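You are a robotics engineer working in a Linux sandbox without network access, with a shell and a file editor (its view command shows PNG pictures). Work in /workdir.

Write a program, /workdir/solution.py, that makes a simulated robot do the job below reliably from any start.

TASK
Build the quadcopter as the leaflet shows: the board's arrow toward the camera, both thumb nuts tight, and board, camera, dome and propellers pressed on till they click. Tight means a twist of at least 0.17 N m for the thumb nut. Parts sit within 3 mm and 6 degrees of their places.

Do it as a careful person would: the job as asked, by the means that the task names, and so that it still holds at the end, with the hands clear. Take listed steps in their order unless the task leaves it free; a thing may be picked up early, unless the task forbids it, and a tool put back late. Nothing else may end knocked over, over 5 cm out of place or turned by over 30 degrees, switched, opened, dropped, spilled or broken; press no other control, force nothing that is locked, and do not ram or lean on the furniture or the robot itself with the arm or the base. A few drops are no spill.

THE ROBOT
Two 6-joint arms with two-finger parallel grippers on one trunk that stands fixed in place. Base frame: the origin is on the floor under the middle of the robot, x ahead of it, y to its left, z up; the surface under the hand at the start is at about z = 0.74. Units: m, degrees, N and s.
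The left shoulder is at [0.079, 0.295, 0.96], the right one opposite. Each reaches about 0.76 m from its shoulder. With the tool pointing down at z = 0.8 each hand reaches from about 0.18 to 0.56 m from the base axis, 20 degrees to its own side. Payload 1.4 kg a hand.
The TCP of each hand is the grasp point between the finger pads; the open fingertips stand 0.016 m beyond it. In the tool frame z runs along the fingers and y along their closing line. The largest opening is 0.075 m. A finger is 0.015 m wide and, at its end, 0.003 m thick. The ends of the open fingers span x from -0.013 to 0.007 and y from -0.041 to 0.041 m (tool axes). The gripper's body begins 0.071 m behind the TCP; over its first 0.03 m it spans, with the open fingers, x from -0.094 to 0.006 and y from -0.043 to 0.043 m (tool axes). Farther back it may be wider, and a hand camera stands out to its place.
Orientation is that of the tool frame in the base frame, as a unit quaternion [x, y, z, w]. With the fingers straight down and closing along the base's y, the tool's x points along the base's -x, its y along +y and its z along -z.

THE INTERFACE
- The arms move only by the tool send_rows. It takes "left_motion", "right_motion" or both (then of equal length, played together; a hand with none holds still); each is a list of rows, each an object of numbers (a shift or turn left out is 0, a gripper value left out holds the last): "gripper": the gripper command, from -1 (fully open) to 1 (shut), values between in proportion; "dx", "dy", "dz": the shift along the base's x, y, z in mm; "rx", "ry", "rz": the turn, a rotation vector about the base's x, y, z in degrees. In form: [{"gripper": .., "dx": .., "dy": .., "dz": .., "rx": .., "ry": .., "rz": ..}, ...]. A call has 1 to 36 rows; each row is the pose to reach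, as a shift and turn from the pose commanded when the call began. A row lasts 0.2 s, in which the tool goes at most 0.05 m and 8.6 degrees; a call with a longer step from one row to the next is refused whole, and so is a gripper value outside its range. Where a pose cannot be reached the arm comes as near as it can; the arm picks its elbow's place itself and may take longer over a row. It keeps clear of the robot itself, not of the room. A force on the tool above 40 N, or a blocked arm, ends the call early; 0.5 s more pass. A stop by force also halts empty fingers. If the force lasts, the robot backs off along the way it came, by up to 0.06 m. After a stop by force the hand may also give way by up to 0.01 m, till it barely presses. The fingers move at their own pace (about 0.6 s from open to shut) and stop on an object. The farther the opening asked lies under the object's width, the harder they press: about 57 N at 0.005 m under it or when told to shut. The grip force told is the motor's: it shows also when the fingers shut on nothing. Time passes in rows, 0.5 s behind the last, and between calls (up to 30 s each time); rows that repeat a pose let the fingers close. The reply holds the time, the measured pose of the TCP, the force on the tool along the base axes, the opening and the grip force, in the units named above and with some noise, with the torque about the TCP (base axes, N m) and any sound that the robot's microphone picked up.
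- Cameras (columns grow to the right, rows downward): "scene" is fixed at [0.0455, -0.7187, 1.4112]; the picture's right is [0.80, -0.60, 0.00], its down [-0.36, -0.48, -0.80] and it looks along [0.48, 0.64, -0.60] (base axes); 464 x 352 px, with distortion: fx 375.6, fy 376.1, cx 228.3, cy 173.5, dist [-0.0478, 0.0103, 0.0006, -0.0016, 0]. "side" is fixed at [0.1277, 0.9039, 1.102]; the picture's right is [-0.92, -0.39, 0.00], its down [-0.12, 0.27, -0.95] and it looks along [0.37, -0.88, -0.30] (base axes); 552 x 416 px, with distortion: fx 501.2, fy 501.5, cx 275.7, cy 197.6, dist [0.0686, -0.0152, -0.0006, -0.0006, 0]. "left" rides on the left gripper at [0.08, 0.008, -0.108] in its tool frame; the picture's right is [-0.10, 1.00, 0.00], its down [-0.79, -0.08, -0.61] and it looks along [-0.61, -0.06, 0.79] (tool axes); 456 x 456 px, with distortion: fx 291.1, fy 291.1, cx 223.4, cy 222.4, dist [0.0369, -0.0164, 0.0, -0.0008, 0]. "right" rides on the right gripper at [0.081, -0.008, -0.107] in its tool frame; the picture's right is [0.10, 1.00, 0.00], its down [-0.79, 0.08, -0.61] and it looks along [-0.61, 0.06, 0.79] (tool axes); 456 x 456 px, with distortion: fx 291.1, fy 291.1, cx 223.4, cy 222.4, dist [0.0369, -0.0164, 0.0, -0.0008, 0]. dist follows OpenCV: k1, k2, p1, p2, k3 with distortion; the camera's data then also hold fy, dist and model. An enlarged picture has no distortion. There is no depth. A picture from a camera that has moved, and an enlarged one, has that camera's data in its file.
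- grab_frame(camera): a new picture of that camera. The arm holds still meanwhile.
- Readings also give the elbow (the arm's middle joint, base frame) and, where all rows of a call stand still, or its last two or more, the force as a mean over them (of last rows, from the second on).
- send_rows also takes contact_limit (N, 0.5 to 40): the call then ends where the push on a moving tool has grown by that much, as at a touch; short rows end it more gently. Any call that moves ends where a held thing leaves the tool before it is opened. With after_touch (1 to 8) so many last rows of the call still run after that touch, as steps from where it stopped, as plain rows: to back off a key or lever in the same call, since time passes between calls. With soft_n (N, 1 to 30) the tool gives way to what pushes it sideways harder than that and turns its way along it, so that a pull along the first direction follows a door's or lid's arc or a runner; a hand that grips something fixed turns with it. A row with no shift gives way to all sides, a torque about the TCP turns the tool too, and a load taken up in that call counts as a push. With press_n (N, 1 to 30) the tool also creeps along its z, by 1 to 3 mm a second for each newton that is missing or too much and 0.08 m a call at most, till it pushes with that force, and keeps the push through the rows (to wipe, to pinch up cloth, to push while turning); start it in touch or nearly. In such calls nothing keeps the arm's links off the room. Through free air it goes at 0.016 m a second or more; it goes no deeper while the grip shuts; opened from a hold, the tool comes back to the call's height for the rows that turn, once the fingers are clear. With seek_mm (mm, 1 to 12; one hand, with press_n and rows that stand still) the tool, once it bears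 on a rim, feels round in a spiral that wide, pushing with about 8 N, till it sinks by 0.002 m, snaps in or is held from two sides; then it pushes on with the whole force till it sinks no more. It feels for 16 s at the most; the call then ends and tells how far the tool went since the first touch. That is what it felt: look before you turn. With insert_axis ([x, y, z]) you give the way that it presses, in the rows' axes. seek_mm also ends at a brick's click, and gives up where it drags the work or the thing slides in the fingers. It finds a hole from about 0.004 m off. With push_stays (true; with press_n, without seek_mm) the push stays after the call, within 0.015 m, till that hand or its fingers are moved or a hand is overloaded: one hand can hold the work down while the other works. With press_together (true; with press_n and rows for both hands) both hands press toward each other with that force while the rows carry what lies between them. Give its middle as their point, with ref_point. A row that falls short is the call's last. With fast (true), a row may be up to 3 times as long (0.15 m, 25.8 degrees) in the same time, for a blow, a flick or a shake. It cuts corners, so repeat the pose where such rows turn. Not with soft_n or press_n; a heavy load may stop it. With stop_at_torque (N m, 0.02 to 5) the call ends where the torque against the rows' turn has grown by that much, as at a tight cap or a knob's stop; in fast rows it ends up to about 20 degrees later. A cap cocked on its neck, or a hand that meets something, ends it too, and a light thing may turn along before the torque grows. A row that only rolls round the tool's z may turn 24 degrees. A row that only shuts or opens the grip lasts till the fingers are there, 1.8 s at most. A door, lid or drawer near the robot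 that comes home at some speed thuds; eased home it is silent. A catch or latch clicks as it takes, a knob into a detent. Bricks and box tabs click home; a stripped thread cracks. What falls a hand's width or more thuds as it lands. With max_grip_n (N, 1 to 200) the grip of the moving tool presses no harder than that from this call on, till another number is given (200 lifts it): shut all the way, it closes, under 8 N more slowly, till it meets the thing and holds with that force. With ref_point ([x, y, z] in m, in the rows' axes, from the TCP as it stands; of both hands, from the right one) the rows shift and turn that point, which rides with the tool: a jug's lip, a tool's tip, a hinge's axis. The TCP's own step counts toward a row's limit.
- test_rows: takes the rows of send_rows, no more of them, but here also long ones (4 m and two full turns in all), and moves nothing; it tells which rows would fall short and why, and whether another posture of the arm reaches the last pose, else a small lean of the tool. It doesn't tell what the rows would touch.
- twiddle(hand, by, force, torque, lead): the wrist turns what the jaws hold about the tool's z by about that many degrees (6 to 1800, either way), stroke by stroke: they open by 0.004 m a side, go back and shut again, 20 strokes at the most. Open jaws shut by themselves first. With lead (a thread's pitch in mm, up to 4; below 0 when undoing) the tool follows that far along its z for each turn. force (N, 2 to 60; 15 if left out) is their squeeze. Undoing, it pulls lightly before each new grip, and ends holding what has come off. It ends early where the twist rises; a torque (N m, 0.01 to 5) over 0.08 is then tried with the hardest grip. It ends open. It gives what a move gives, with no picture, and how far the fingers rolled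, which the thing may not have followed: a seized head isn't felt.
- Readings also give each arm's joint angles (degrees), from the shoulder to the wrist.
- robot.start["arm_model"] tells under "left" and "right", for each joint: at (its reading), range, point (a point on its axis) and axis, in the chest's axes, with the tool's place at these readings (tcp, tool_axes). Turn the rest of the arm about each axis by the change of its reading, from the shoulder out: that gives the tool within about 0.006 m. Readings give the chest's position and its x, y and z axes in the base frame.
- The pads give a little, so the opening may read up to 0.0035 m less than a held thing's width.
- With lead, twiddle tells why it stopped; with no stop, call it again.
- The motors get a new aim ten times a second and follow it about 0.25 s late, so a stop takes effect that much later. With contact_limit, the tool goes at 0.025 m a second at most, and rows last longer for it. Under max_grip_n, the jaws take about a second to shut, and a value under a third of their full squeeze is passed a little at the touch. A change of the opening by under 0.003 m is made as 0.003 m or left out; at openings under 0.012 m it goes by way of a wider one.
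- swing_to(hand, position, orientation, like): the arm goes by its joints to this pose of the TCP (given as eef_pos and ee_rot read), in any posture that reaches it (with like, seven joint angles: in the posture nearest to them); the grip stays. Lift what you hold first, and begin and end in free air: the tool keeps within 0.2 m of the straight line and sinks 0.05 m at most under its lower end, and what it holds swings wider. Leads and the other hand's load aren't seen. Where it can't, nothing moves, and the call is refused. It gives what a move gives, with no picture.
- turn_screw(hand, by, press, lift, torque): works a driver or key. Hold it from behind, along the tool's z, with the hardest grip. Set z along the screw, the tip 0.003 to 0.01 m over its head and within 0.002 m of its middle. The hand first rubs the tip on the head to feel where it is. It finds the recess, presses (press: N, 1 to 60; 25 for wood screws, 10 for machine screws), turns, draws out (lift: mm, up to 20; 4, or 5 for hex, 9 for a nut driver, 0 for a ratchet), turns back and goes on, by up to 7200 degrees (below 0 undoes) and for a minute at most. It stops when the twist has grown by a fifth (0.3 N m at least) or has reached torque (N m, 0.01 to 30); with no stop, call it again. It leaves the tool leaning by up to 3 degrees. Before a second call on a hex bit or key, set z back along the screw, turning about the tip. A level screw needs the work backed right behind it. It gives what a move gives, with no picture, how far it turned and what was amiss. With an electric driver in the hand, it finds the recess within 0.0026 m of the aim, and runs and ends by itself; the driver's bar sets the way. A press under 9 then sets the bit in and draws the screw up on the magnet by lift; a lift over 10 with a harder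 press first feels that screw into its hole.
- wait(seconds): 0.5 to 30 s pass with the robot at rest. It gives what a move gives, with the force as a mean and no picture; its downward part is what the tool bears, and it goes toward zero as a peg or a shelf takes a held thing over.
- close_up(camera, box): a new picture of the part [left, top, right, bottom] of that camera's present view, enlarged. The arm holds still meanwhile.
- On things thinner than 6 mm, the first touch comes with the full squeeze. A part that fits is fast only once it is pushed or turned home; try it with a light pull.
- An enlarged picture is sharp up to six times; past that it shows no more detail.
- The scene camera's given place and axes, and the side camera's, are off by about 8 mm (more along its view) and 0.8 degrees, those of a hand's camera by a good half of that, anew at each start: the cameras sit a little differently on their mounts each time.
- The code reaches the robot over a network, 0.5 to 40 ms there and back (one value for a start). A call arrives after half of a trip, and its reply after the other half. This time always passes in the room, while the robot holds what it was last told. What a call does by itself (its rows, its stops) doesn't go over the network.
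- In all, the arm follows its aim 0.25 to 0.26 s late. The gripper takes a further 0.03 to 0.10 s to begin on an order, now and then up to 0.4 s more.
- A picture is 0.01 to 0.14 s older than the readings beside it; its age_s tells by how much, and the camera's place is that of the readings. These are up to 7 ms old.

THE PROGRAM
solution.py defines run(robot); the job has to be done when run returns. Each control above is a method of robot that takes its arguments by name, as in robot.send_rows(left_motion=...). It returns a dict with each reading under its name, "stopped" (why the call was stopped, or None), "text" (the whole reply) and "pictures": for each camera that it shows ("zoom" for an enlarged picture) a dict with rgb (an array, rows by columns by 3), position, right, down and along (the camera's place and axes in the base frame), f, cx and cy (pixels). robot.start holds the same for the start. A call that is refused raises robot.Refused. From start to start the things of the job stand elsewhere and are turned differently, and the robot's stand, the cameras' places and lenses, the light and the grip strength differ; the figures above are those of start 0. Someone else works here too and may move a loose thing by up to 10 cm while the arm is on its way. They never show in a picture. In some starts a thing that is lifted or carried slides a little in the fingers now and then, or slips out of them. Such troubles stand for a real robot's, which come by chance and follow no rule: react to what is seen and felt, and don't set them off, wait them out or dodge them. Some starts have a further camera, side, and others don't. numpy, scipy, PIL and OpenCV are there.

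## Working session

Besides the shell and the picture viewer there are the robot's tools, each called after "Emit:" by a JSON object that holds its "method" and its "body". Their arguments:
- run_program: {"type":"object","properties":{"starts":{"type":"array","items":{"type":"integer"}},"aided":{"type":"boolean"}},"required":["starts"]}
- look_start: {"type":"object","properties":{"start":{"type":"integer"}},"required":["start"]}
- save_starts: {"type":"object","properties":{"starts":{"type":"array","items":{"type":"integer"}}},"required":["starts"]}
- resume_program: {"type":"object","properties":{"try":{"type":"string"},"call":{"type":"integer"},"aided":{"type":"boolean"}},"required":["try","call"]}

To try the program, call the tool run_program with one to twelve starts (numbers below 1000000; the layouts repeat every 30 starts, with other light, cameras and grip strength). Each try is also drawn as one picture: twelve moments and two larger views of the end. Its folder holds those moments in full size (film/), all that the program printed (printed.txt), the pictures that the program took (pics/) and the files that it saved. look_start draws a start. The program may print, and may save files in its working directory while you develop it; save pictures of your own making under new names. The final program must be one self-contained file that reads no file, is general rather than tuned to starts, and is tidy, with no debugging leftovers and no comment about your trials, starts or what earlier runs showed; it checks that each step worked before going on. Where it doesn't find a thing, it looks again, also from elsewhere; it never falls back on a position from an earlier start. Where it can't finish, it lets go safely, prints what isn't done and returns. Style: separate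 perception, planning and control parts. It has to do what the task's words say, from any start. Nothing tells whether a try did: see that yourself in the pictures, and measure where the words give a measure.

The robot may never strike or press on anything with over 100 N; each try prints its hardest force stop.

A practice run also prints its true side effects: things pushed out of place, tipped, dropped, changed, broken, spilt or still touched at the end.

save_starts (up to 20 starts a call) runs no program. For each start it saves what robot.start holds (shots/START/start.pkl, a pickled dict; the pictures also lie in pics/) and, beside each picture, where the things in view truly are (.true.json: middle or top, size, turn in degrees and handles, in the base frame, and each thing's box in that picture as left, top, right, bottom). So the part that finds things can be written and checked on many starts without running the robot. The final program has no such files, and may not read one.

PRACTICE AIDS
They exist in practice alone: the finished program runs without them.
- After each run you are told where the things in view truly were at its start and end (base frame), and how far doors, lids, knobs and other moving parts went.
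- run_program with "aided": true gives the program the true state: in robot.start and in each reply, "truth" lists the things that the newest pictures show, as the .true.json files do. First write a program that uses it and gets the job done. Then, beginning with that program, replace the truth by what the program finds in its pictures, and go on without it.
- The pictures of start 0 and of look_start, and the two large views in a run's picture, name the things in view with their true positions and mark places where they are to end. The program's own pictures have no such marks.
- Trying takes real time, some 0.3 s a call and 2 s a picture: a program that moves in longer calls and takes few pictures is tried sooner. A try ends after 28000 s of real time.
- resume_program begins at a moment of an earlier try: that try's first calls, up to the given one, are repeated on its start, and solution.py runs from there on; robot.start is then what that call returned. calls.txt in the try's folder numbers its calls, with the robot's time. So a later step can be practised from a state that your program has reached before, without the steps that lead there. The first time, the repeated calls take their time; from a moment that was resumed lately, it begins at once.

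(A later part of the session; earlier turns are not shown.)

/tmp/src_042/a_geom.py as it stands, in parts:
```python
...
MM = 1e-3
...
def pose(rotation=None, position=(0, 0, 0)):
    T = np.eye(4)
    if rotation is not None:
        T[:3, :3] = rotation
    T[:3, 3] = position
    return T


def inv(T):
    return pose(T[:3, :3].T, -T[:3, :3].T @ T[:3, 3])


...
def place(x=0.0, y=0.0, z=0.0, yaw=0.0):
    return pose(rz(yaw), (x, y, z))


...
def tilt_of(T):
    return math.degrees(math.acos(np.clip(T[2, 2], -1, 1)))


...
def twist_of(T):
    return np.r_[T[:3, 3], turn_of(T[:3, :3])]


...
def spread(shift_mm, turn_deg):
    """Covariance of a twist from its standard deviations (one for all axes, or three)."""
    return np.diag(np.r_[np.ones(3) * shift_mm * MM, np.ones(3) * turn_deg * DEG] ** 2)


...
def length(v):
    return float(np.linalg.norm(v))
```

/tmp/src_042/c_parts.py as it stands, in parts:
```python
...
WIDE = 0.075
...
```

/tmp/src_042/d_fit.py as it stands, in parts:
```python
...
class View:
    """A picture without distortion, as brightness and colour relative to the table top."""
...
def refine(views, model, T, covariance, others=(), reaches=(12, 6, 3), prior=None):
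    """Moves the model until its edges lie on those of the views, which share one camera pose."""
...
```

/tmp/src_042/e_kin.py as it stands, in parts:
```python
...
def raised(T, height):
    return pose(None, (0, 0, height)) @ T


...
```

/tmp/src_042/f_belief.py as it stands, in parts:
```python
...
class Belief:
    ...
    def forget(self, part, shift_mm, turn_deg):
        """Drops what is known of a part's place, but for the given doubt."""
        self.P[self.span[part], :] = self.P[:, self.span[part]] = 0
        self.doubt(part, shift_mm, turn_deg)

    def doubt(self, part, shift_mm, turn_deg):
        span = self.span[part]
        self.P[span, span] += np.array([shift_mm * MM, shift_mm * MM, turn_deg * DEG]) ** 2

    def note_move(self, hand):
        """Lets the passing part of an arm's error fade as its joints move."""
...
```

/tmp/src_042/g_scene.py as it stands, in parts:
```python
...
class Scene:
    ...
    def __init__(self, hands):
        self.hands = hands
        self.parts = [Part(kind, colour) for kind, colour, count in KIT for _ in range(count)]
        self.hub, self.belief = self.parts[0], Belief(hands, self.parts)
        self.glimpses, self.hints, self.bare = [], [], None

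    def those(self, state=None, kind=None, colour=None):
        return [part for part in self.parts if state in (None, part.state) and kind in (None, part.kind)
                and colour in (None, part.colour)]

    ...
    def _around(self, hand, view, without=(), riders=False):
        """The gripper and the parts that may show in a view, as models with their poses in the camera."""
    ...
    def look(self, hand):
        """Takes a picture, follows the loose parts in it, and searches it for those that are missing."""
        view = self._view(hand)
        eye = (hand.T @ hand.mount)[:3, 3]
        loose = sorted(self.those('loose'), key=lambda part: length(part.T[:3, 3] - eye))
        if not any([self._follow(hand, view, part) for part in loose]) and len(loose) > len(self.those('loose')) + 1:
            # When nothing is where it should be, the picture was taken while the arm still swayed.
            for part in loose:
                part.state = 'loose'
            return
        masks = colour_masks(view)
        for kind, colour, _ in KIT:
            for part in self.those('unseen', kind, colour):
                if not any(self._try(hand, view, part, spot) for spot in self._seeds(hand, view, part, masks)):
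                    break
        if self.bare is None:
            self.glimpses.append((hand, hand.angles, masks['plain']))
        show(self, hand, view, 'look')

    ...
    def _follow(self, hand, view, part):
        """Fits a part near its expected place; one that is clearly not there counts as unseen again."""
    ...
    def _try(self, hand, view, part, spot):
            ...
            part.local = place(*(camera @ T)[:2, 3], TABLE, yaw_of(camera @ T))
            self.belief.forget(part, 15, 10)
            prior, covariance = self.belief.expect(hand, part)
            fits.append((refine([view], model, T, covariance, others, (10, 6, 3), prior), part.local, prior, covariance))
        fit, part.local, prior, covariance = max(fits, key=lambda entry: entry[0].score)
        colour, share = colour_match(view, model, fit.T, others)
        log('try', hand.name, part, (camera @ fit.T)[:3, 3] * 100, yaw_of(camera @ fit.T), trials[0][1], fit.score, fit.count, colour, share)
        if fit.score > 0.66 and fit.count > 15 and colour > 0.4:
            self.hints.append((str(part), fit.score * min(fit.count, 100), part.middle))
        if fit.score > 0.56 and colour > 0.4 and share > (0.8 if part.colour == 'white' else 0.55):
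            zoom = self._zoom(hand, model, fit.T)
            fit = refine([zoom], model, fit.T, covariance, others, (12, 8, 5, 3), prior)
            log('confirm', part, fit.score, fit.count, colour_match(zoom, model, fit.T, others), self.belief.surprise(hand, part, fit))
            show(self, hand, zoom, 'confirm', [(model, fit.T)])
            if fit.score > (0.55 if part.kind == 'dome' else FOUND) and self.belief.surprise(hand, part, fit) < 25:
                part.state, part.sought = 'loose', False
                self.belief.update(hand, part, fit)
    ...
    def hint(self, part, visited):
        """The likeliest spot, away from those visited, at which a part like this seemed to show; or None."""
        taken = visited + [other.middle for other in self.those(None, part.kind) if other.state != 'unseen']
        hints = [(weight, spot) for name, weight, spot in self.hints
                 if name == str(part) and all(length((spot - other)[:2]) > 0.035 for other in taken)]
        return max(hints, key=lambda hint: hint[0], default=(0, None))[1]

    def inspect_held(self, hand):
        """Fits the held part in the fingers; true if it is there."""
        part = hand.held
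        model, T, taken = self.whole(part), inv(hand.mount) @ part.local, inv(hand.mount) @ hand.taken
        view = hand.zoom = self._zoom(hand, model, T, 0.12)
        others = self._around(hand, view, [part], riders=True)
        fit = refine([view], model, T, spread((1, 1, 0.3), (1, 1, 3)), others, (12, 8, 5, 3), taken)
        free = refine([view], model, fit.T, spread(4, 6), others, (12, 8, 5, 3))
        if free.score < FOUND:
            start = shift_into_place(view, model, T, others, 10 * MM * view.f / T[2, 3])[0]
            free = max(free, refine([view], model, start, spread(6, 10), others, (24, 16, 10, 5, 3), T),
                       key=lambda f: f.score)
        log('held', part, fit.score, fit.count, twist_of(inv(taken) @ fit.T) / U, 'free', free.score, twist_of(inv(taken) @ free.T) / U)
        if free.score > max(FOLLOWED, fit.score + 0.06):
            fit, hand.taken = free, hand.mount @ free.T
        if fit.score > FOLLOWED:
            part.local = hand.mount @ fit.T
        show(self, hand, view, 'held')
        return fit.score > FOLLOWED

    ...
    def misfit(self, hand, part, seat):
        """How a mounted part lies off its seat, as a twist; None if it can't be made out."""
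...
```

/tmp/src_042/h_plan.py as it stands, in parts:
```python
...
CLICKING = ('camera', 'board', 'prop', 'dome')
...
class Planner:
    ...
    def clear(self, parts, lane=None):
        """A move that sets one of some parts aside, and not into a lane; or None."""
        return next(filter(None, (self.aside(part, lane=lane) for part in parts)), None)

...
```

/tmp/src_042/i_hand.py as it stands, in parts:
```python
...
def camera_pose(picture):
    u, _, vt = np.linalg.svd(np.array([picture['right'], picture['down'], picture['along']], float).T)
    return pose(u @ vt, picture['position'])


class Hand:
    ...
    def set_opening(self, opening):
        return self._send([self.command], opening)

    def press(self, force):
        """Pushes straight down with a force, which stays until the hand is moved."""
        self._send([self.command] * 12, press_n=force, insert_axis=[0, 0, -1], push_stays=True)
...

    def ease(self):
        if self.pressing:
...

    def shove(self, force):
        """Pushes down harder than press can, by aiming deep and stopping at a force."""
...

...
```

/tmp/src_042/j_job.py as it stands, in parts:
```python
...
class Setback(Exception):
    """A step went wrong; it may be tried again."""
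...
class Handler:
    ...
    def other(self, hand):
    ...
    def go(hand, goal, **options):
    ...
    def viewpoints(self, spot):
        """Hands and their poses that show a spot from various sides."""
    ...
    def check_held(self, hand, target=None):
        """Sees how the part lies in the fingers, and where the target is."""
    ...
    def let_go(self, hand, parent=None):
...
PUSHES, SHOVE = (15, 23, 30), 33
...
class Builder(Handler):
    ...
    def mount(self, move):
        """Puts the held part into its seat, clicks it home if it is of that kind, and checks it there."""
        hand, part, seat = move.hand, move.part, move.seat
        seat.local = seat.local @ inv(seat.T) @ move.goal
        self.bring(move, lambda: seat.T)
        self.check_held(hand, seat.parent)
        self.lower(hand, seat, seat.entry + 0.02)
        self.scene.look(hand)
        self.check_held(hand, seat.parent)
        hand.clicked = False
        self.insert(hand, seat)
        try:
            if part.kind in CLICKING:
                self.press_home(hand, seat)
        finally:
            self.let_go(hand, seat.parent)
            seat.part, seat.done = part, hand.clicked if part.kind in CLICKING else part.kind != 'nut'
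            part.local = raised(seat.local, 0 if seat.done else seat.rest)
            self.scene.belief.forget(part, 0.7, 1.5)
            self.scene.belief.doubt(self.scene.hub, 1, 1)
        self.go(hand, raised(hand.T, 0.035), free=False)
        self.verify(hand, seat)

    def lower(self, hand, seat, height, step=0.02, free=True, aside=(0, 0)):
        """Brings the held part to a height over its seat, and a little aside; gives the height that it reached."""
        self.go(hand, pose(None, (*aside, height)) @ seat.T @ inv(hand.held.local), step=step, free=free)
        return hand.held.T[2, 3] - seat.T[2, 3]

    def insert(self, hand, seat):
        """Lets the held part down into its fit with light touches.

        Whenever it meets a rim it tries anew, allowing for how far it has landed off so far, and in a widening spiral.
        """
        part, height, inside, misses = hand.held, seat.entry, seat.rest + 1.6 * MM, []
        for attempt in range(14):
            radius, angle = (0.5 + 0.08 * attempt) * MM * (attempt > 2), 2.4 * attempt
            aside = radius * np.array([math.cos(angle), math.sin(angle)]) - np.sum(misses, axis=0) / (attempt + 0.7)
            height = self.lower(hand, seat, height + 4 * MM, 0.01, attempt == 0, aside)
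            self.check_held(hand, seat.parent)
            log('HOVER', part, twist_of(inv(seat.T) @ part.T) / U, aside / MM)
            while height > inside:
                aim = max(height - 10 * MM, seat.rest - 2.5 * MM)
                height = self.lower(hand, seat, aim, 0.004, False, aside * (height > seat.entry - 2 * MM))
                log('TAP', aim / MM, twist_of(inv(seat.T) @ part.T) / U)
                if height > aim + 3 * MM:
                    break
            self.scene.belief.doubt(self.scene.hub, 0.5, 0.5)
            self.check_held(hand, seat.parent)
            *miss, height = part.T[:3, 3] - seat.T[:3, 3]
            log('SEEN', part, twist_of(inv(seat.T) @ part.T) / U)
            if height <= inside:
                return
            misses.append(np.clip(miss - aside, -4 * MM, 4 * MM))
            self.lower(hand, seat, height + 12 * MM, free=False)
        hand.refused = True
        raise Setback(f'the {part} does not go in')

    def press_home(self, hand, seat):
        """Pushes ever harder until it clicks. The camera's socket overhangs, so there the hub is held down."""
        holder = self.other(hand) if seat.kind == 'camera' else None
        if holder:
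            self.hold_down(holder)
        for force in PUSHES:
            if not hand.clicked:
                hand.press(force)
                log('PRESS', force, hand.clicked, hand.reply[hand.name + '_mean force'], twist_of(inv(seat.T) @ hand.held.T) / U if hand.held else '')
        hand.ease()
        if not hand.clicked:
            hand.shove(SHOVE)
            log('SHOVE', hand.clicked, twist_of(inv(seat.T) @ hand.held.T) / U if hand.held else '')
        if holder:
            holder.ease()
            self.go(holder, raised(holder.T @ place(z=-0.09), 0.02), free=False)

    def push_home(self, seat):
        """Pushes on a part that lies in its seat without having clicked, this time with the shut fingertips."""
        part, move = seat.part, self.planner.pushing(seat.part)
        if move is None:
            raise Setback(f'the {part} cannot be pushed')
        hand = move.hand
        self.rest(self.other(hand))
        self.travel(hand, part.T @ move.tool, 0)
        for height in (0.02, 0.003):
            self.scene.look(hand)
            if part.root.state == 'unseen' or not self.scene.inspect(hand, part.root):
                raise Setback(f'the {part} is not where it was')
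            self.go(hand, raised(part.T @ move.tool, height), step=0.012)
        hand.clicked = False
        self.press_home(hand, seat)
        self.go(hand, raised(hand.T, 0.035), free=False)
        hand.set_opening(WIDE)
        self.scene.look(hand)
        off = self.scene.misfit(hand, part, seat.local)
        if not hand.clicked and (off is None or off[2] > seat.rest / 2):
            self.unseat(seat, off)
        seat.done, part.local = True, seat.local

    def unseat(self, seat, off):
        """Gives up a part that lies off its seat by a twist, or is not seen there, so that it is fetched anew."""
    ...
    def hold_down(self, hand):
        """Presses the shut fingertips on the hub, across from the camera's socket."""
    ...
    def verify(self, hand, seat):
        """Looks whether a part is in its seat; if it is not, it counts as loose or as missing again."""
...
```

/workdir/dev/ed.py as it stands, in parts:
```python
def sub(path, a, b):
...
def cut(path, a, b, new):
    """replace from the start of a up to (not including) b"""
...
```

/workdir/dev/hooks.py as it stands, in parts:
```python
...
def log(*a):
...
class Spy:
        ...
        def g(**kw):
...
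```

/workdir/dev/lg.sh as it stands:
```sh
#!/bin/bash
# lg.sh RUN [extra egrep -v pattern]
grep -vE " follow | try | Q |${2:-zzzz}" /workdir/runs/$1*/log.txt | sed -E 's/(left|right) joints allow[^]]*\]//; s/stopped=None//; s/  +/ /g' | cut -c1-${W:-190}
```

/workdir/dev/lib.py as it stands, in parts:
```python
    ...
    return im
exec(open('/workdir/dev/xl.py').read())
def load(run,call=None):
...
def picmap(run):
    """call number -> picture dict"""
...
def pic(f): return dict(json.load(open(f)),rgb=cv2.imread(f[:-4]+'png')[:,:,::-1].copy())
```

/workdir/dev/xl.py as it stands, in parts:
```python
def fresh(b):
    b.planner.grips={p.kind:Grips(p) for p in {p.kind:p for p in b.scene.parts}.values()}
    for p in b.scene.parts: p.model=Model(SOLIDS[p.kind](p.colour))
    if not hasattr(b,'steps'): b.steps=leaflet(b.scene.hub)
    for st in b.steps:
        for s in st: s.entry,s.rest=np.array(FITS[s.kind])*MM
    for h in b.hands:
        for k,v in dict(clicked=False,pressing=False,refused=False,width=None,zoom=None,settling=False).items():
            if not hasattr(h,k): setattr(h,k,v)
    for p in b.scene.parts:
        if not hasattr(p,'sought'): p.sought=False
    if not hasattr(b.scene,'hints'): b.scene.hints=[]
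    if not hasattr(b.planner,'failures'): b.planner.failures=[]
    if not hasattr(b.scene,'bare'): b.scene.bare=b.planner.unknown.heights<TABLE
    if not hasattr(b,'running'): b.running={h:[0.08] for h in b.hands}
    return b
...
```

```bash
cd /workdir && export OMP_NUM_THREADS=1 OPENBLAS_NUM_THREADS=1; cat > /tmp/h1.py <<'EOF'
exec(open('/workdir/dev/lib.py').read())
run='042_start146'; m=picmap(run); b=load(run,201); sc=b.scene; h=b.hands[1]
part=sc.those(None,'board')[0]
def at(c):
    p=pic(m[c]); h.read=camera_pose(p)@inv(h.told_mount); sc.belief.note_move(h); return View(p,h.white)
h.opening=.048
for c in (209,211): sc._follow(h,at(c),part)
# held pose: from picture 215
v=at(215); h.opening=.035
R=(inv(h.T)@part.T)[:3,:3]
loc=pose(R,(0,0,0)); g=b.planner.grips['board']
k=np.argmax(np.sum(g.tools[:,:3,:3]*R.T,axis=(1,2))); loc=inv(g.tools[k])
part.state,part.parent,part.local='held',h,loc; h.held=part
f=refine([v],part.model,inv(h.mount)@loc,spread((2,2,1),(1,1,3)),sc._around(h,v,[part]),(16,12,8,5,3)); print(f.score,twist_of(inv(loc)@h.mount@f.T)/U)
part.local=h.mount@f.T; T=f.T
for c in (219,220,223,225,227,230,232):
    v=at(c); sc._follow(h,v,sc.hub); o=sc._around(h,v,[part])
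    for name,cov,r in (('small',spread((1,1,.3),(1,1,3)),(4,3)),('large',spread((1,1,.3),(1,1,3)),(12,8,5,3)),('free small',spread(4,6),(4,3)),('free',spread(4,6),(12,8,5,3))):
        f=refine([v],part.model,T,cov,o,r); print('   ',c,name,round(f.score,2),round(f.count),twist_of(inv(T)@f.T)/U)
EOF
python3 /tmp/h1.py | grep -v follow
```

```text
0.7473801039283439 [-0.79  0.04 -0.43  0.46 -0.24 -0.28]
    219 small 0.84 185 [ 0.01  0.02 -0.01  0.04 -0.01  0.02]
    219 large 0.84 186 [ 0.02  0.02 -0.01  0.04 -0.02  0.03]
    219 free small 0.84 186 [ 0.    0.02 -0.03  0.05  0.    0.02]
    219 free 0.84 185 [ 0.    0.02 -0.03  0.04 -0.01  0.03]
    220 small 0.84 186 [ 0.01  0.02 -0.01  0.04 -0.01  0.03]
    220 large 0.84 186 [ 0.01  0.02 -0.01  0.03 -0.01  0.03]
    220 free small 0.84 187 [-0.    0.02 -0.03  0.04  0.01  0.03]
    220 free 0.84 187 [-0.    0.02 -0.03  0.04 -0.    0.03]
    223 small 0.82 149 [ 0.07  0.01  0.07 -0.01 -0.11  0.18]
    223 large 0.82 149 [ 0.08  0.01  0.07 -0.02 -0.11  0.19]
    223 free small 0.81 154 [ 0.12  0.04  0.14  0.03 -0.13  0.13]
    223 free 0.82 154 [ 0.12  0.04  0.13  0.03 -0.12  0.14]
    225 small 0.8 150 [ 0.13  0.03  0.08  0.01  0.01 -0.08]
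    225 large 0.79 147 [ 0.14  0.03  0.09  0.07 -0.04 -0.06]
    225 free small 0.78 153 [ 0.56  0.15  0.63  0.4  -0.49 -0.26]
    225 free 0.79 152 [ 0.35  0.1   0.36  0.21 -0.23 -0.12]
    227 small 0.7 172 [ 0.13  0.06  0.09  0.07  0.19 -0.13]
    227 large 0.7 171 [ 0.13  0.06  0.09  0.1   0.13 -0.14]
    227 free small 0.69 171 [ 0.29  0.1   0.32  0.14  0.03 -0.13]
    227 free 0.67 181 [ 7.29  1.79  9.35  2.22 -7.09 -0.86]
    230 small 0.69 167 [ 0.14  0.03  0.08  0.06 -0.17  0.01]
    230 large 0.68 167 [ 0.12  0.02  0.07  0.05 -0.03 -0.03]
    230 free small 0.69 171 [ 0.42  0.13  0.45  0.29 -0.48 -0.1 ]
    230 free 0.65 173 [ 2.97  0.73  3.72  0.9  -3.2  -0.15]
    232 small 0.8 143 [ 0.02  0.04 -0.02 -0.07  0.33 -0.18]
    232 large 0.8 143 [ 0.01  0.04 -0.03 -0.08  0.38 -0.2 ]
    232 free small 0.8 143 [-0.1  -0.01 -0.17 -0.21  0.54 -0.16]
    232 free 0.8 143 [-0.07 -0.   -0.14 -0.2   0.5  -0.13]
```

```bash
cd /workdir && grep -E "SHOVE" runs/03[1-9]*/log.txt runs/04*/log.txt | cut -c1-150; echo; grep -hE " PRESS .* True" runs/04[12]*/log.txt | awk '{print $4}' | sort | uniq -c; grep -hoE "heard=.{0,40}" runs/04[12]*/log.txt | sed -E 's/ F \[.*//' | cut -c1-40 | sort | uniq -c | sort -rn | head
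```

```text
runs/040_start33/log.txt:180 224s SHOVE True [ 2.77 -3.18  2.45 -2.65 -1.06  0.45]
runs/040_start33/log.txt:220 278s SHOVE True [-0.13  0.83 -1.14  1.28 -1.11 -0.14]
runs/042_start146/log.txt:237 252s SHOVE False [-1.38 -5.46  2.66 -2.47  4.04 -1.  ]
runs/042_start146/log.txt:259 285s SHOVE False 

     27 15
     90 23
     22 30
    129 heard=snap
      5 heard=snap stops so far=2, the hardest a
      5 heard=snap stops so far=1, the hardest a
```

```bash
cd /workdir && grep -hE " SEEN " runs/04[12]*/log.txt | python3 -c "
import sys,re,numpy as np,collections
d=collections.defaultdict(list)
rest={'camera':1.5,'board':1.3,'arm':0,'plate':.5,'nut':6,'guard':0,'prop':1.5,'battery':0,'dome':1.5}
for l in sys.stdin:
    k=l.split()[4]; v=np.array(re.findall(r'-?\d+\.\d*',l.split('[')[1]),float)
    if v[2]<=rest[k]+1.6: d[k].append([np.hypot(v[0],v[1]),v[2],np.hypot(v[3],v[4]),abs(v[5])])
np.set_printoptions(precision=2,suppress=True,linewidth=200)
for k,v in d.items():
    v=np.array(v); print(k,len(v),'lat',np.percentile(v[:,0],[50,90,100]),'z',np.percentile(v[:,1],[0,50,100]),'tilt',np.percentile(v[:,2],[50,90,100]),'yaw',np.percentile(v[:,3],[50,90,100]))
"
```

```text
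camera 24 lat [0.44 0.96 1.07] z [0.64 1.42 2.15] tilt [0.23 0.46 0.73] yaw [0.18 0.52 0.69]
board 22 lat [0.39 0.73 4.65] z [0.73 1.1  2.84] tilt [0.33 0.65 5.9 ] yaw [0.08 0.24 0.26]
arm 80 lat [0.46 0.89 1.54] z [-0.53 -0.07  1.11] tilt [0.19 0.36 0.53] yaw [0.1  0.28 0.39]
plate 19 lat [0.48 0.88 1.47] z [0.22 0.49 1.89] tilt [0.13 0.4  0.58] yaw [0.09 0.18 0.19]
nut 38 lat [0.37 0.76 0.91] z [5.08 5.94 7.48] tilt [0.34 0.75 1.18] yaw [0.66 2.14 3.27]
guard 76 lat [0.49 0.74 1.4 ] z [-0.64  0.23  1.5 ] tilt [0.18 0.37 0.6 ] yaw [0.11 0.34 1.3 ]
prop 76 lat [0.49 0.91 1.55] z [0.17 1.21 3.1 ] tilt [0.24 0.42 0.88] yaw [0.1  0.3  0.58]
battery 19 lat [0.61 0.89 1.06] z [-0.06  0.27  1.45] tilt [0.17 0.28 0.36] yaw [0.07 0.15 0.27]
dome 18 lat [0.68 1.42 1.72] z [0.42 1.42 2.67] tilt [0.23 0.44 0.66] yaw [0.3  0.61 1.06]
```

```bash
cd /workdir && for d in runs/031* runs/04[12]*; do echo -n "$(basename $d): "; grep -hE " (PRESS .* True|SHOVE|MOVE (red camera|green board|white dome|.* prop) .*seat)" $d/log.txt | awk '{ if ($3=="MOVE") k=substr($5,1,3); else if ($3=="PRESS") printf "%s%s ",k,$4; else printf "%sS%s ",k,$4 }'; echo; done
```

```text
031_start31: cam23 boa23 
031_start33: cam30 boa23 pro23 pro23 pro23 pro23 dom23 
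031_start34: 
031_start35: cam23 boa23 pro23 pro23 pro23 pro23 dom23 
031_start38: cam30 boa30 
031_start40: cam30 boa23 pro23 pro23 pro23 pro15 dom30 
031_start41: cam23 boa30 pro23 pro15 pro23 pro30 dom23 
031_start42: cam30 boa23 pro15 pro23 pro15 pro15 dom23 
041_start103: cam30 boa23 pro23 pro23 pro23 pro23 dom23 
041_start104: cam23 boa23 pro15 pro30 pro23 pro15 dom23 
041_start106: cam23 
041_start107: cam30 boa30 
041_start108: cam23 boa30 pro23 pro23 pro23 pro23 dom30 
041_start109: cam23 boa23 pro23 pro23 pro30 pro15 dom30 
041_start111: cam23 
041_start112: cam23 boa23 pro15 pro15 pro15 pro23 dom30 
041_start115: cam23 boa23 pro15 pro15 pro15 pro23 dom30 
041_start117: cam23 boa23 pro15 pro23 pro23 pro23 dom23 
041_start90: cam23 boa30 pro23 pro23 pro23 pro23 dom30 
041_start99: cam23 boa23 
042_start118: cam30 boa23 pro15 pro23 pro15 pro15 dom23 
042_start119: cam23 boa23 pro30 pro23 pro23 pro23 dom23 
042_start122: cam23 boa23 pro15 pro23 pro23 pro15 dom30 
042_start126: cam23 boa30 pro15 pro15 pro23 pro23 dom23 
042_start127: cam23 boa15 pro23 pro30 pro15 pro23 
042_start128: cam23 boa23 pro15 pro23 pro23 pro15 dom23 
042_start129: cam23 boa23 pro15 pro23 pro23 pro23 dom23 
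042_start135: cam23 boa23 pro23 pro15 pro23 pro23 dom23 
042_start140: cam23 boa23 pro23 pro15 pro15 pro23 dom23 
042_start143: cam23 boa23 
042_start144: cam30 boa23 pro30 pro23 pro15 pro30 dom23 
042_start146: cam30 boaSFalse boaSFalse pro30 pro23 pro23 pro15 dom23 
```

```bash
cd /workdir && python3 dev/slips.py 042; W=150 dev/lg.sh 042_start129 "zzzz" | awk '$1>=836 && $1<=875' | cut -c1-200; grep -n "SETBACK" runs/042_start129/log.txt
```

```text
042_start118 
042_start119 
042_start122 
042_start126 229:board(2mm,-6°)
042_start127 
042_start128 
042_start129 845:LEFT
042_start135 
042_start140 
042_start143 
042_start144 
042_start146 230:board(8mm,-6°) 232:board(7mm,6°)
836 946s rows right 3 {} F [0.5, 0.3, -2.5] M [0.03, -0.1, 0.06] w 0.05
837 946s SNAP 837
837 946s MOVE yellow guard right 3.21 tilt 0.00 [ 50.95 -27.98] [27.36 6.52] 134.18 seat
838 948s rows right 9 {} F [-9.4, -1.0, -0.5] M [0.04, -0.06, -0.07] w 0.05
841 950s rows right 2 {} F [-5.2, -0.4, 1.8] M [0.05, 0.08, -0.03] w 0.05
843 952s rows right 3 {} F [6.2, 1.5, -1.4] M [-0.03, 0.07, -0.02] w 0.05
843 952s take error [ 0.12 -1.06 -0.53 0.25 -0.36 0.19]
844 953s rows right 1 {} F [-4.3, 0.8, -0.2] M [-0.05, 0.0, -0.03] w 0.04
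844 953s gripped yellow guard 37.20 39.20
845 955s rows right 3 {} stopped=stopped in row 3 (right hand): the held thing left the tool; the commanded pose is now the measured one stopped in ro
845 955s SETBACK the right hand was stopped
847 958s rows right 9 {} F [4.4, -2.8, 2.1] M [-0.03, 0.02, 0.01] w 0.07
848 960s rows left 9 {} F [6.6, -1.3, 1.4] M [0.07, 0.11, 0.02] w 0.07
850 963s rows left 9 {} F [5.5, 1.1, 0.7] M [0.06, -0.11, 0.05] w 0.07
851 966s rows right 10 {} F [-0.5, 0.2, 0.7] M [-0.09, 0.1, 0.01] w 0.07
853 967s rows right 5 {} F [-1.2, -0.9, -0.7] M [0.05, -0.01, 0.06] w 0.07
855 970s rows right 11 {} F [1.2, -0.9, 0.6] M [0.01, -0.08, -0.07] w 0.07
856 972s rows left 7 {} F [-7.4, 0.1, -1.2] M [-0.01, 0.05, -0.04] w 0.07
858 975s rows left 8 {} F [-13.2, -0.2, -2.9] M [-0.05, -0.07, -0.05] w 0.07
860 978s rows left 9 {} F [5.4, 0.9, 2.5] M [0.03, 0.01, 0.1] w 0.07
861 981s rows right 13 {} F [-6.1, 1.1, 0.3] M [-0.07, 0.1, -0.07] w 0.07
863 981s confirm yellow guard 0.60 732.60 (0.81 0.74) 0.68
864 985s rows right 13 {} F [-0.1, 1.2, -0.9] M [0.01, -0.07, -0.02] w 0.07
865 988s rows left 11 {} F [3.2, -1.5, 0.3] M [0.0, 0.13, -0.03] w 0.07
867 991s rows left 11 {} F [2.3, -1.2, 0.1] M [0.1, -0.02, 0.08] w 0.07
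868 993s rows right 8 {} F [-9.0, -0.9, -3.4] M [0.04, -0.06, 0.07] w 0.07
870 993s confirm yellow guard 0.82 822.60 (1.00 1.00) 0.43
870 993s SNAP 870
870 993s MOVE yellow guard right 4.51 tilt 8.00 [ 52.68 -25.77] [27.31 6.47] 134.34 seat
871 995s rows right 4 {} F [-10.1, -0.5, -1.5] M [-0.04, -0.07, -0.07] w 0.05
874 996s rows right 2 {} F [1.4, -0.7, 1.5] M [0.0, 0.09, 0.04] w 0.05
1985:845 955s SETBACK the right hand was stopped
2283:1000 1118s SETBACK the orange prop is not held as it should be
```

```bash
cd /workdir && W=170 dev/lg.sh 042_start129 "zzzz" | awk '$1>=985 && $1<=1015' | cut -c1-200; d=runs/042_start129; ls $d/o08[4-7]* $d/o099* $d/o100* | xargs -n1 basename | tr '\n' ' '; grep -E " (try|follow .*guard)" $d/log.txt | awk '$1>=845 && $1<=870' | grep -v follow | cut -c1-150
```

```text
985 1104s rows left 12 {'press_n': 1, 'insert_axis': [0, 0, -1], 'push_stays': True} F [1.6, -1.3, 6.7] M [0.02, -0.08, -0.02] w 0.01
986 1105s rows left 1 {} F [2.1, -1.1, 6.8] M [0.02, -0.06, -0.02] w 0.02
987 1106s rows left 2 {} F [-1.9, 1.9, -1.1] M [0.1, -0.02, 0.06] w 0.02
989 1106s misfit blue prop 0.77 212.40 [-0.42 0.1 -0.13 -0.13 -0.23 -0.15]
989 1106s SNAP 989
989 1106s MOVE orange prop right 5.57 tilt 0.00 [ 35.75 -35.92] [26.88 -9.95] 43.84 seat
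990 1107s rows left 1 {} F [0.9, -1.3, -0.2] M [-0.02, -0.02, 0.02] w 0.02
992 1111s rows left 12 {} F [4.0, 1.0, 0.8] M [0.05, -0.01, 0.06] w 0.07
993 1113s rows right 5 {} F [-5.8, 1.6, 0.5] M [-0.08, 0.0, -0.07] w 0.03
994 1113s moved? 0.91 [ 2.34 -2.82 -0.14 0.01 0.04 -5.69]
996 1114s rows right 3 {} F [-1.0, 0.1, 1.0] M [0.02, 0.03, 0.05] w 0.03
998 1116s rows right 2 {} F [0.0, -0.4, 1.3] M [0.0, 0.04, -0.03] w 0.03
998 1116s take error [ 0.47 0.55 -0.57 -0.06 0.22 -0.04]
999 1116s rows right 1 {} F [1.3, 0.3, 1.3] M [0.0, -0.04, 0.0] w 0.01
999 1116s gripped orange prop 13.90 15.00
1000 1118s rows right 3 {} F [0.0, 0.7, -2.1] M [0.02, -0.04, -0.05] w 0.01
1000 1118s SETBACK the orange prop is not held as it should be
1001 1119s rows right 5 {} F [-1.6, 1.1, -2.8] M [-0.04, -0.04, -0.05] w 0.07
1002 1120s rows left 3 {} F [-2.9, -1.3, 0.2] M [0.0, 0.12, -0.06] w 0.07
1004 1122s rows left 3 {} F [3.2, 1.2, -0.2] M [0.05, -0.03, 0.08] w 0.07
1005 1123s rows right 4 {} F [5.0, -2.2, 1.3] M [-0.02, 0.09, 0.08] w 0.07
1007 1123s confirm orange prop 0.80 211.80 (1.00 1.00) 0.52
1007 1123s SNAP 1007
1007 1123s MOVE orange prop right 6.32 tilt 0.00 [ 36.05 -36.01] [26.89 -9.97] -135.88 seat
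1008 1127s rows right 15 {} F [0.4, 0.2, 1.2] M [0.09, 0.11, -0.11] w 0.03
1011 1129s rows right 3 {} F [0.4, -0.2, 1.2] M [0.03, 0.08, -0.01] w 0.03
1013 1130s rows right 2 {} F [1.2, -0.4, 1.5] M [-0.02, 0.05, 0.02] w 0.03
1013 1130s take error [-0.59 0.45 0.53 0.04 -0.11 -0.3 ]
1014 1131s rows right 1 {} F [0.0, -0.4, 0.3] M [0.03, 0.05, -0.04] w 0.01
1014 1131s gripped orange prop 13.90 15.00
1015 1132s rows right 3 {} F [3.7, -1.4, -1.3] M [0.04, -0.04, 0.0] w 0.01
o0840_inspect.jpg o0842_inspect.jpg o0849_look.jpg o0852_look.jpg o0854_look.jpg o0857_look.jpg o0859_look.jpg o0863_confirm.jpg o0863_look.jpg o0866_look.jpg o0870_confirm.jpg o0870_look.jpg o0872_look.jpg o0873_inspect.jpg o0875_inspect.jpg o0994_look.jpg o0995_inspect.jpg o0997_inspect.jpg o1003_look.jpg o1007_confirm.jpg o1007_look.jpg o1009_look.jpg 862 981s try right yellow guard [ 52.69 -25.79  73.96] 98.27 0.52 0.62 354.60 0.83 0.80
869 993s try right yellow guard [ 52.67 -25.81  73.97] 160.05 0.65 0.82 263.60 0.98 1.00
```

```bash
cd /workdir && d=runs/042_start129; python3 dev/tile.py v/a.png 3 1 $d/o0842_inspect.jpg $d/o0849_look.jpg $d/o0852_look.jpg $d/o0854_look.jpg $d/o0863_look.jpg $d/o0870_look.jpg
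```

```text
(no output)
```

View /workdir/v/a.png

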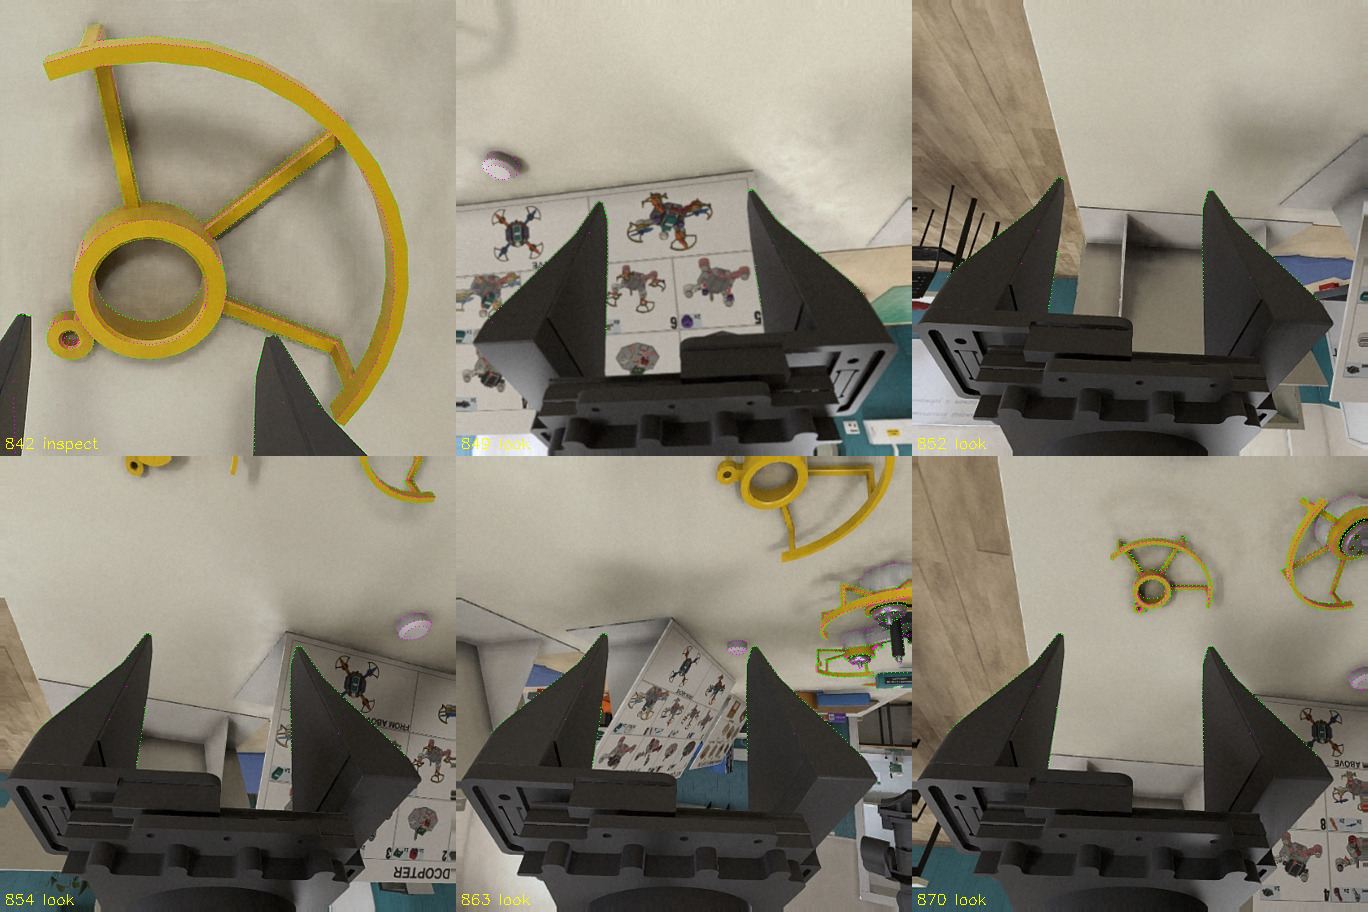

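```bash
cd /workdir && export OMP_NUM_THREADS=1 OPENBLAS_NUM_THREADS=1; cat > /tmp/h2.py <<'EOF'
exec(open('/workdir/dev/lib.py').read())
run='042_start129'; m=picmap(run); b=load(run,837); sc=b.scene
for h,T in b.viewpoints(np.array([.52,-.27,.755])): print(h.name,T[:3,3],180-tilt_of(T))
for c in (849,852,854,857,859,862,866,869):
    p=json.load(open(m[c])); a=np.array(p['along']); o=np.array(p['position']); print(c,m[c][-12:],o,o+a*(.74-o[2])/a[2])
print([(n,round(w),s) for n,w,s in sc.hints if 'guard' in n])
EOF
python3 /tmp/h2.py
```

```text
right [ 0.47 -0.27  0.92] 10.000000000000028
left [ 0.44 -0.17  0.87] 40.0
right [ 0.49 -0.31  0.92] 10.000000000000028
right [ 0.48 -0.23  0.92] 10.000000000000028
849 06_left.json [0.43 0.29 0.98] [0.78 0.22 0.74]
852 9_right.json [ 0.49 -0.32  0.95] [ 0.97 -0.3   0.74]
854 1_right.json [ 0.46 -0.23  0.98] [ 0.81 -0.12  0.74]
857 14_left.json [0.4  0.37 0.98] [0.77 0.38 0.74]
859 16_left.json [0.49 0.23 0.99] [0.7  0.51 0.74]
862 9_right.json [ 0.53 -0.41  0.9 ] [0.87 0.34 0.74]
866 23_left.json [0.45 0.11 0.95] [0.79 0.4  0.74]
869 7_right.json [ 0.39 -0.3   1.02] [ 0.68 -0.26  0.74]
[('yellow guard', 78, array([0.6 , 0.26, 0.75])), ('yellow guard', 74, array([ 0.63, -0.18,  0.75])), ('yellow guard', 73, array([0.59, 0.38, 0.75])), ('yellow guard', 75, array([ 0.7 , -0.32,  0.75])), ('yellow guard', 47, array([0.56, 0.39, 0.75])), ('yellow guard', 68, array([0.57, 0.39, 0.75]))]
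```

```bash
cd /workdir && python3 - <<'EOF'
import sys; sys.path.insert(0,'/workdir/dev')
from ed import *
# hints
sub('g_scene.py',"self.glimpses, self.hints, self.bare = [], [], None","self.glimpses, self.hints, self.bare = [], {str(part): [] for part in self.parts}, None")
sub('g_scene.py',"""                    break
        if self.bare is None:""","""                    break
            if not self.those('unseen', kind, colour):
                self.hints[f'{colour} {kind}'].clear()
        if self.bare is None:""")
sub('g_scene.py',"self.hints.append((str(part), fit.score * min(fit.count, 100), part.middle))","self.hints[str(part)].append((fit.score * min(fit.count, 100), part.middle))")
sub('g_scene.py',"""        hints = [(weight, spot) for name, weight, spot in self.hints
                 if name == str(part) and all(length((spot - other)[:2]) > 0.035 for other in taken)]
""","""        hints = [hint for hint in self.hints[str(part)] if all(length((hint[1] - at)[:2]) > 0.035 for at in taken)]
""")
sub('/workdir/dev/xl.py',"    if not hasattr(b.scene,'hints'): b.scene.hints=[]","    if not isinstance(getattr(b.scene,'hints',None),dict): b.scene.hints={str(p):[] for p in b.scene.parts}")
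# held
sub('g_scene.py',"""        fit = refine([view], model, T, spread((1, 1, 0.3), (1, 1, 3)), others, (12, 8, 5, 3), taken)
""","""        fit = max((refine([view], model, T, spread((1, 1, 0.3), (1, 1, 3)), others, reaches, taken)
                   for reaches in ((4, 3), (12, 8, 5, 3))), key=lambda f: f.score)
""")
# mount
cut('j_job.py',"        hand.clicked = False\n        self.insert(hand, seat)","    def lower(self","""        hand.clicked = False
        try:
            self.fit_in(hand, seat)
        except self.troubles:
            if hand.clicked:
                self.leave_in(hand, seat)
            raise
        self.leave_in(hand, seat)
        self.go(hand, raised(hand.T, 0.035), free=False)
        self.verify(hand, seat)

    def fit_in(self, hand, seat):
        \"\"\"Sets the held part into its fit; if it is to click there and does not, it is lifted and set in anew.\"\"\"
        for attempt in range(3):
            self.insert(hand, seat)
            if seat.kind not in CLICKING or self.press_home(hand, seat, attempt > 0):
                return
            self.lower(hand, seat, seat.entry + 0.012, free=False)
            self.scene.belief.doubt(self.scene.hub, 1.5, 1)
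            self.check_held(hand, seat.parent)
        hand.refused = True
        raise Setback(f'the {hand.held} does not click')

    def leave_in(self, hand, seat):
        \"\"\"Lets go of a part that is in its seat.\"\"\"
        seat.part, seat.done = hand.held, seat.kind != 'nut'
        self.let_go(hand, seat.parent)
        seat.part.local = raised(seat.local, 0 if seat.done else seat.rest)
        self.scene.belief.forget(seat.part, 0.7, 1.5)
        self.scene.belief.doubt(self.scene.hub, 1, 1)

""")
EOF
sed -n '/def mount/,/def lower/p' src/j_job.py | head -24; cat dev/ed.py
```

```text
    def mount(self, move):
        """Puts the held part into its seat, clicks it home if it is of that kind, and checks it there."""
        hand, part, seat = move.hand, move.part, move.seat
        seat.local = seat.local @ inv(seat.T) @ move.goal
        self.bring(move, lambda: seat.T)
        self.check_held(hand, seat.parent)
        self.lower(hand, seat, seat.entry + 0.02)
        self.scene.look(hand)
        self.check_held(hand, seat.parent)
        hand.clicked = False
        try:
            self.fit_in(hand, seat)
        except self.troubles:
            if hand.clicked:
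                self.leave_in(hand, seat)
            raise
        self.leave_in(hand, seat)
        self.go(hand, raised(hand.T, 0.035), free=False)
        self.verify(hand, seat)

    def fit_in(self, hand, seat):
        """Sets the held part into its fit; if it is to click there and does not, it is lifted and set in anew."""
        for attempt in range(3):
            self.insert(hand, seat)
def sub(path, a, b):
    path=path if path[0]=='/' else '/workdir/src/'+path; s=open(path).read()
    assert s.count(a)==1, (path,s.count(a),a)
    open(path,'w').write(s.replace(a,b))
def cut(path, a, b, new):
    """replace from the start of a up to (not including) b"""
    path=path if path[0]=='/' else '/workdir/src/'+path; s=open(path).read()
    assert s.count(a)==1, (path,s.count(a),a)
    i=s.index(a); j=s.index(b,i+1) if b else len(s)
    open(path,'w').write(s[:i]+new+s[j:])
```

```bash
cd /workdir && python3 - <<'EOF'
import sys; sys.path.insert(0,'/workdir/dev')
from ed import *
cut('j_job.py',"        self.check_held(hand, seat.parent)\n        self.lower(hand, seat, seat.entry + 0.02)","    def lower(self","""        hand.clicked = False
        try:
            self.fit_in(hand, seat)
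        except self.troubles:
            # A part that has clicked, or has slipped out over its seat, is looked for there.
            if hand.holding and not hand.clicked:
                raise
        self.let_go(hand, seat.parent)
        seat.part, seat.done = part, hand.clicked if part.kind in CLICKING else part.kind != 'nut'
        part.local = raised(seat.local, 0 if seat.done else seat.rest)
        self.scene.belief.forget(part, 0.7, 1.5)
        self.scene.belief.doubt(self.scene.hub, 1, 1)
        self.go(hand, raised(hand.T, 0.035), free=False)
        self.verify(hand, seat)

    def fit_in(self, hand, seat):
        \"\"\"Sets the held part into its fit; if it is to click there and does not, it is lifted and set in anew.\"\"\"
        self.check_held(hand, seat.parent)
        for attempt in range(3):
            self.lower(hand, seat, seat.entry + 0.02, free=attempt == 0)
            self.scene.look(hand)
            self.check_held(hand, seat.parent)
            self.insert(hand, seat)
            if seat.kind not in CLICKING or self.press_home(hand, seat, attempt > 0):
                return
            self.scene.belief.doubt(self.scene.hub, 1.5, 1)
        hand.refused = True
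        raise Setback(f'the {hand.held} does not click')

""")
sub('j_job.py',"""            *miss, height = part.T[:3, 3] - seat.T[:3, 3]
            log('SEEN', part, twist_of(inv(seat.T) @ part.T) / U)
            if height <= inside:
""","""            *miss, height = part.T[:3, 3] - seat.T[:3, 3]
            log('SEEN', part, twist_of(inv(seat.T) @ part.T) / U)
            if height <= inside and length(miss) < 2.5 * MM and tilt_of(inv(seat.T) @ part.T) < 4:
""")
cut('j_job.py',"    def press_home(self, hand, seat):","    def push_home","""    def press_home(self, hand, seat, hardest=True):
        \"\"\"Pushes ever harder; true once it has clicked. The camera's socket overhangs, so there the hub is held down.\"\"\"
        holder = self.other(hand) if seat.kind == 'camera' else None
        if holder:
            self.hold_down(holder)
        for force in PUSHES:
            if not hand.clicked:
                hand.press(force)
                log('PRESS', force, hand.clicked, hand.reply[hand.name + '_mean force'], twist_of(inv(seat.T) @ hand.held.T) / U if hand.held else '')
        hand.ease()
        if hardest and not hand.clicked:
            hand.shove(SHOVE)
            log('SHOVE', hand.clicked, twist_of(inv(seat.T) @ hand.held.T) / U if hand.held else '')
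        if holder:
            holder.ease()
            self.go(holder, raised(holder.T @ place(z=-0.09), 0.02), free=False)
        return hand.clicked

""")
sub('j_job.py',"""        self.press_home(hand, seat)
        self.go(hand, raised(hand.T, 0.035), free=False)
        hand.set_opening(WIDE)
        self.scene.look(hand)
        off = self.scene.misfit(hand, part, seat.local)
        if not hand.clicked and (off is None or off[2] > seat.rest / 2):
            self.unseat(seat, off)
        seat.done, part.local = True, seat.local
""","""        seat.done = self.press_home(hand, seat)
        self.go(hand, raised(hand.T, 0.035), free=False)
        hand.set_opening(WIDE)
        if not seat.done:
            self.scene.look(hand)
            self.unseat(seat, self.scene.misfit(hand, part, seat.local))
        part.local = seat.local
""")
EOF
W=150 dev/lg.sh 042_start127 "rows" | tail -60 | cut -c1-150 | head -40; grep -E "follow . grey hub" runs/042_start127/log.txt | tail -5; grep -c . runs/042_start127/log.txt
```

```text
1192 1288s SETBACK the grey hub is not where it was
1192 1288s MOVE white dome left 0.01 tilt 16.23 [42.95 -3.72] [43.04 -3.74] -38.63 seat
1194 1292s moved? 0.43 [ 0.51 2.31 0.54 -0.08 0.3 2.03]
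1195 1292s held white dome 0.72 63.80 [-0.27 -0.04 0.09 -0.11 0.06 0.62] free 0.75 [-0.41 0.04 0.25 -0.03 0.04 1.4 ]
1196 1292s held white dome 0.73 62.40 [-0.25 -0.02 0.09 0. -0.06 1.31] free 0.74 [-0.38 0.05 0.23 0.07 -0.04 2.3 ]
1196 1292s moved? 0.47 [ 0.02 0.9 0.22 -0.48 0.15 0.56]
1197 1292s moved? 0.43 [ 0.61 2.45 0.53 -0.09 0.3 2.14]
1198 1292s moved? 0.43 [ 0.14 1.59 0.62 -0.02 0.52 1.81]
1198 1292s SETBACK the grey hub is not where it was
1198 1292s MOVE white dome left 0.01 tilt 16.26 [42.95 -3.74] [43.04 -3.74] -38.63 seat
1200 1296s moved? 0.44 [ 0.96 3.68 0.16 -0.01 0.15 2.51]
1201 1296s held white dome 0.73 62.20 [-0.28 -0.03 0.07 0.01 0.08 1.21] free 0.72 [-0.39 0.04 0.2 0.06 0.08 2.68]
1202 1296s held white dome 0.73 61.20 [-0.29 -0. 0.11 0.02 0.05 1.51] free 0.72 [-0.45 0.08 0.28 0.06 0.06 2.16]
1202 1296s moved? 0.46 [ 0.05 0.84 0.32 -0.54 -0.04 0.62]
1203 1296s moved? 0.42 [ 0.17 2.08 0.76 -0.04 0.49 2.05]
1204 1296s moved? 0.44 [-0.22 1.38 0.89 -0.11 0.44 1.6 ]
1204 1296s SETBACK the grey hub is not where it was
1204 1296s MOVE white dome left 0.01 tilt 16.36 [43.05 -3.76] [43.04 -3.74] -38.63 seat
1206 1299s moved? 0.45 [ 1.58 3.77 0.17 -0. 0.17 2.63]
1207 1299s held white dome 0.71 66.20 [-0.34 -0.06 0.19 -0.26 0. 0.85] free 0.71 [-0.52 0.03 0.38 -0.27 0.06 1.11]
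1208 1299s held white dome 0.71 66.60 [-0.31 -0.05 0.14 -0.13 -0.04 0.6 ] free 0.71 [-0.45 0.02 0.29 -0.16 -0.01 0.02]
1208 1299s moved? 0.49 [ 0.38 0.81 0.38 -0.46 0.08 0.45]
1209 1299s moved? 0.43 [ 0.51 1.66 0.87 -0.04 0.43 1.81]
1210 1299s moved? 0.44 [ 0.22 1.36 1. -0.09 0.46 1.7 ]
1210 1299s SETBACK the grey hub is not where it was
1210 1299s MOVE white dome left 0.01 tilt 16.24 [42.93 -3.69] [43.04 -3.74] -38.63 seat
1212 1303s moved? 0.44 [ 0.23 1.68 0.99 -0.08 0.42 1.72]
1213 1303s held white dome 0.74 60.00 [-0.27 -0.03 0.11 -0.06 -0.01 1.27] free 0.74 [-0.38 0.06 0.24 0.07 -0.06 1.27]
1214 1303s held white dome 0.74 60.00 [-0.26 -0. 0.11 0.06 -0.06 1.27] free 0.74 [-0.41 0.07 0.27 0.14 -0.06 1.78]
1214 1303s moved? 0.45 [-0.01 1.06 0.47 -0.45 0.17 0.5 ]
1215 1303s moved? 0.43 [ 0.14 1.61 0.85 -0.1 0.41 1.58]
1216 1303s moved? 0.44 [-0.14 1.38 0.76 -0.14 0.4 1.38]
1216 1303s SETBACK the grey hub is not where it was
1216 1303s MOVE white dome left 0.01 tilt 16.27 [43.07 -3.74] [43.04 -3.74] -38.63 seat
1218 1306s moved? 0.43 [ 0.47 2.21 0.38 -0.1 0.29 2.07]
1219 1306s held white dome 0.72 66.00 [-0.31 0.01 0.17 -0.06 -0.08 0.42] free 0.73 [-0.52 0.05 0.37 -0.19 0.02 1.18]
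1220 1306s held white dome 0.72 66.00 [-0.31 -0.03 0.15 -0.09 -0.01 0.56] free 0.72 [-0.42 0.04 0.25 -0.03 0.08 1.41]
1220 1306s moved? 0.50 [-0.03 0.85 0.47 -0.52 0.12 0.42]
1221 1306s moved? 0.44 [ 0.23 1.65 0.88 -0.1 0.49 1.89]
1222 1306s moved? 0.45 [ 0.9 3.06 0.15 -0.05 0.35 2.33]
2866
```

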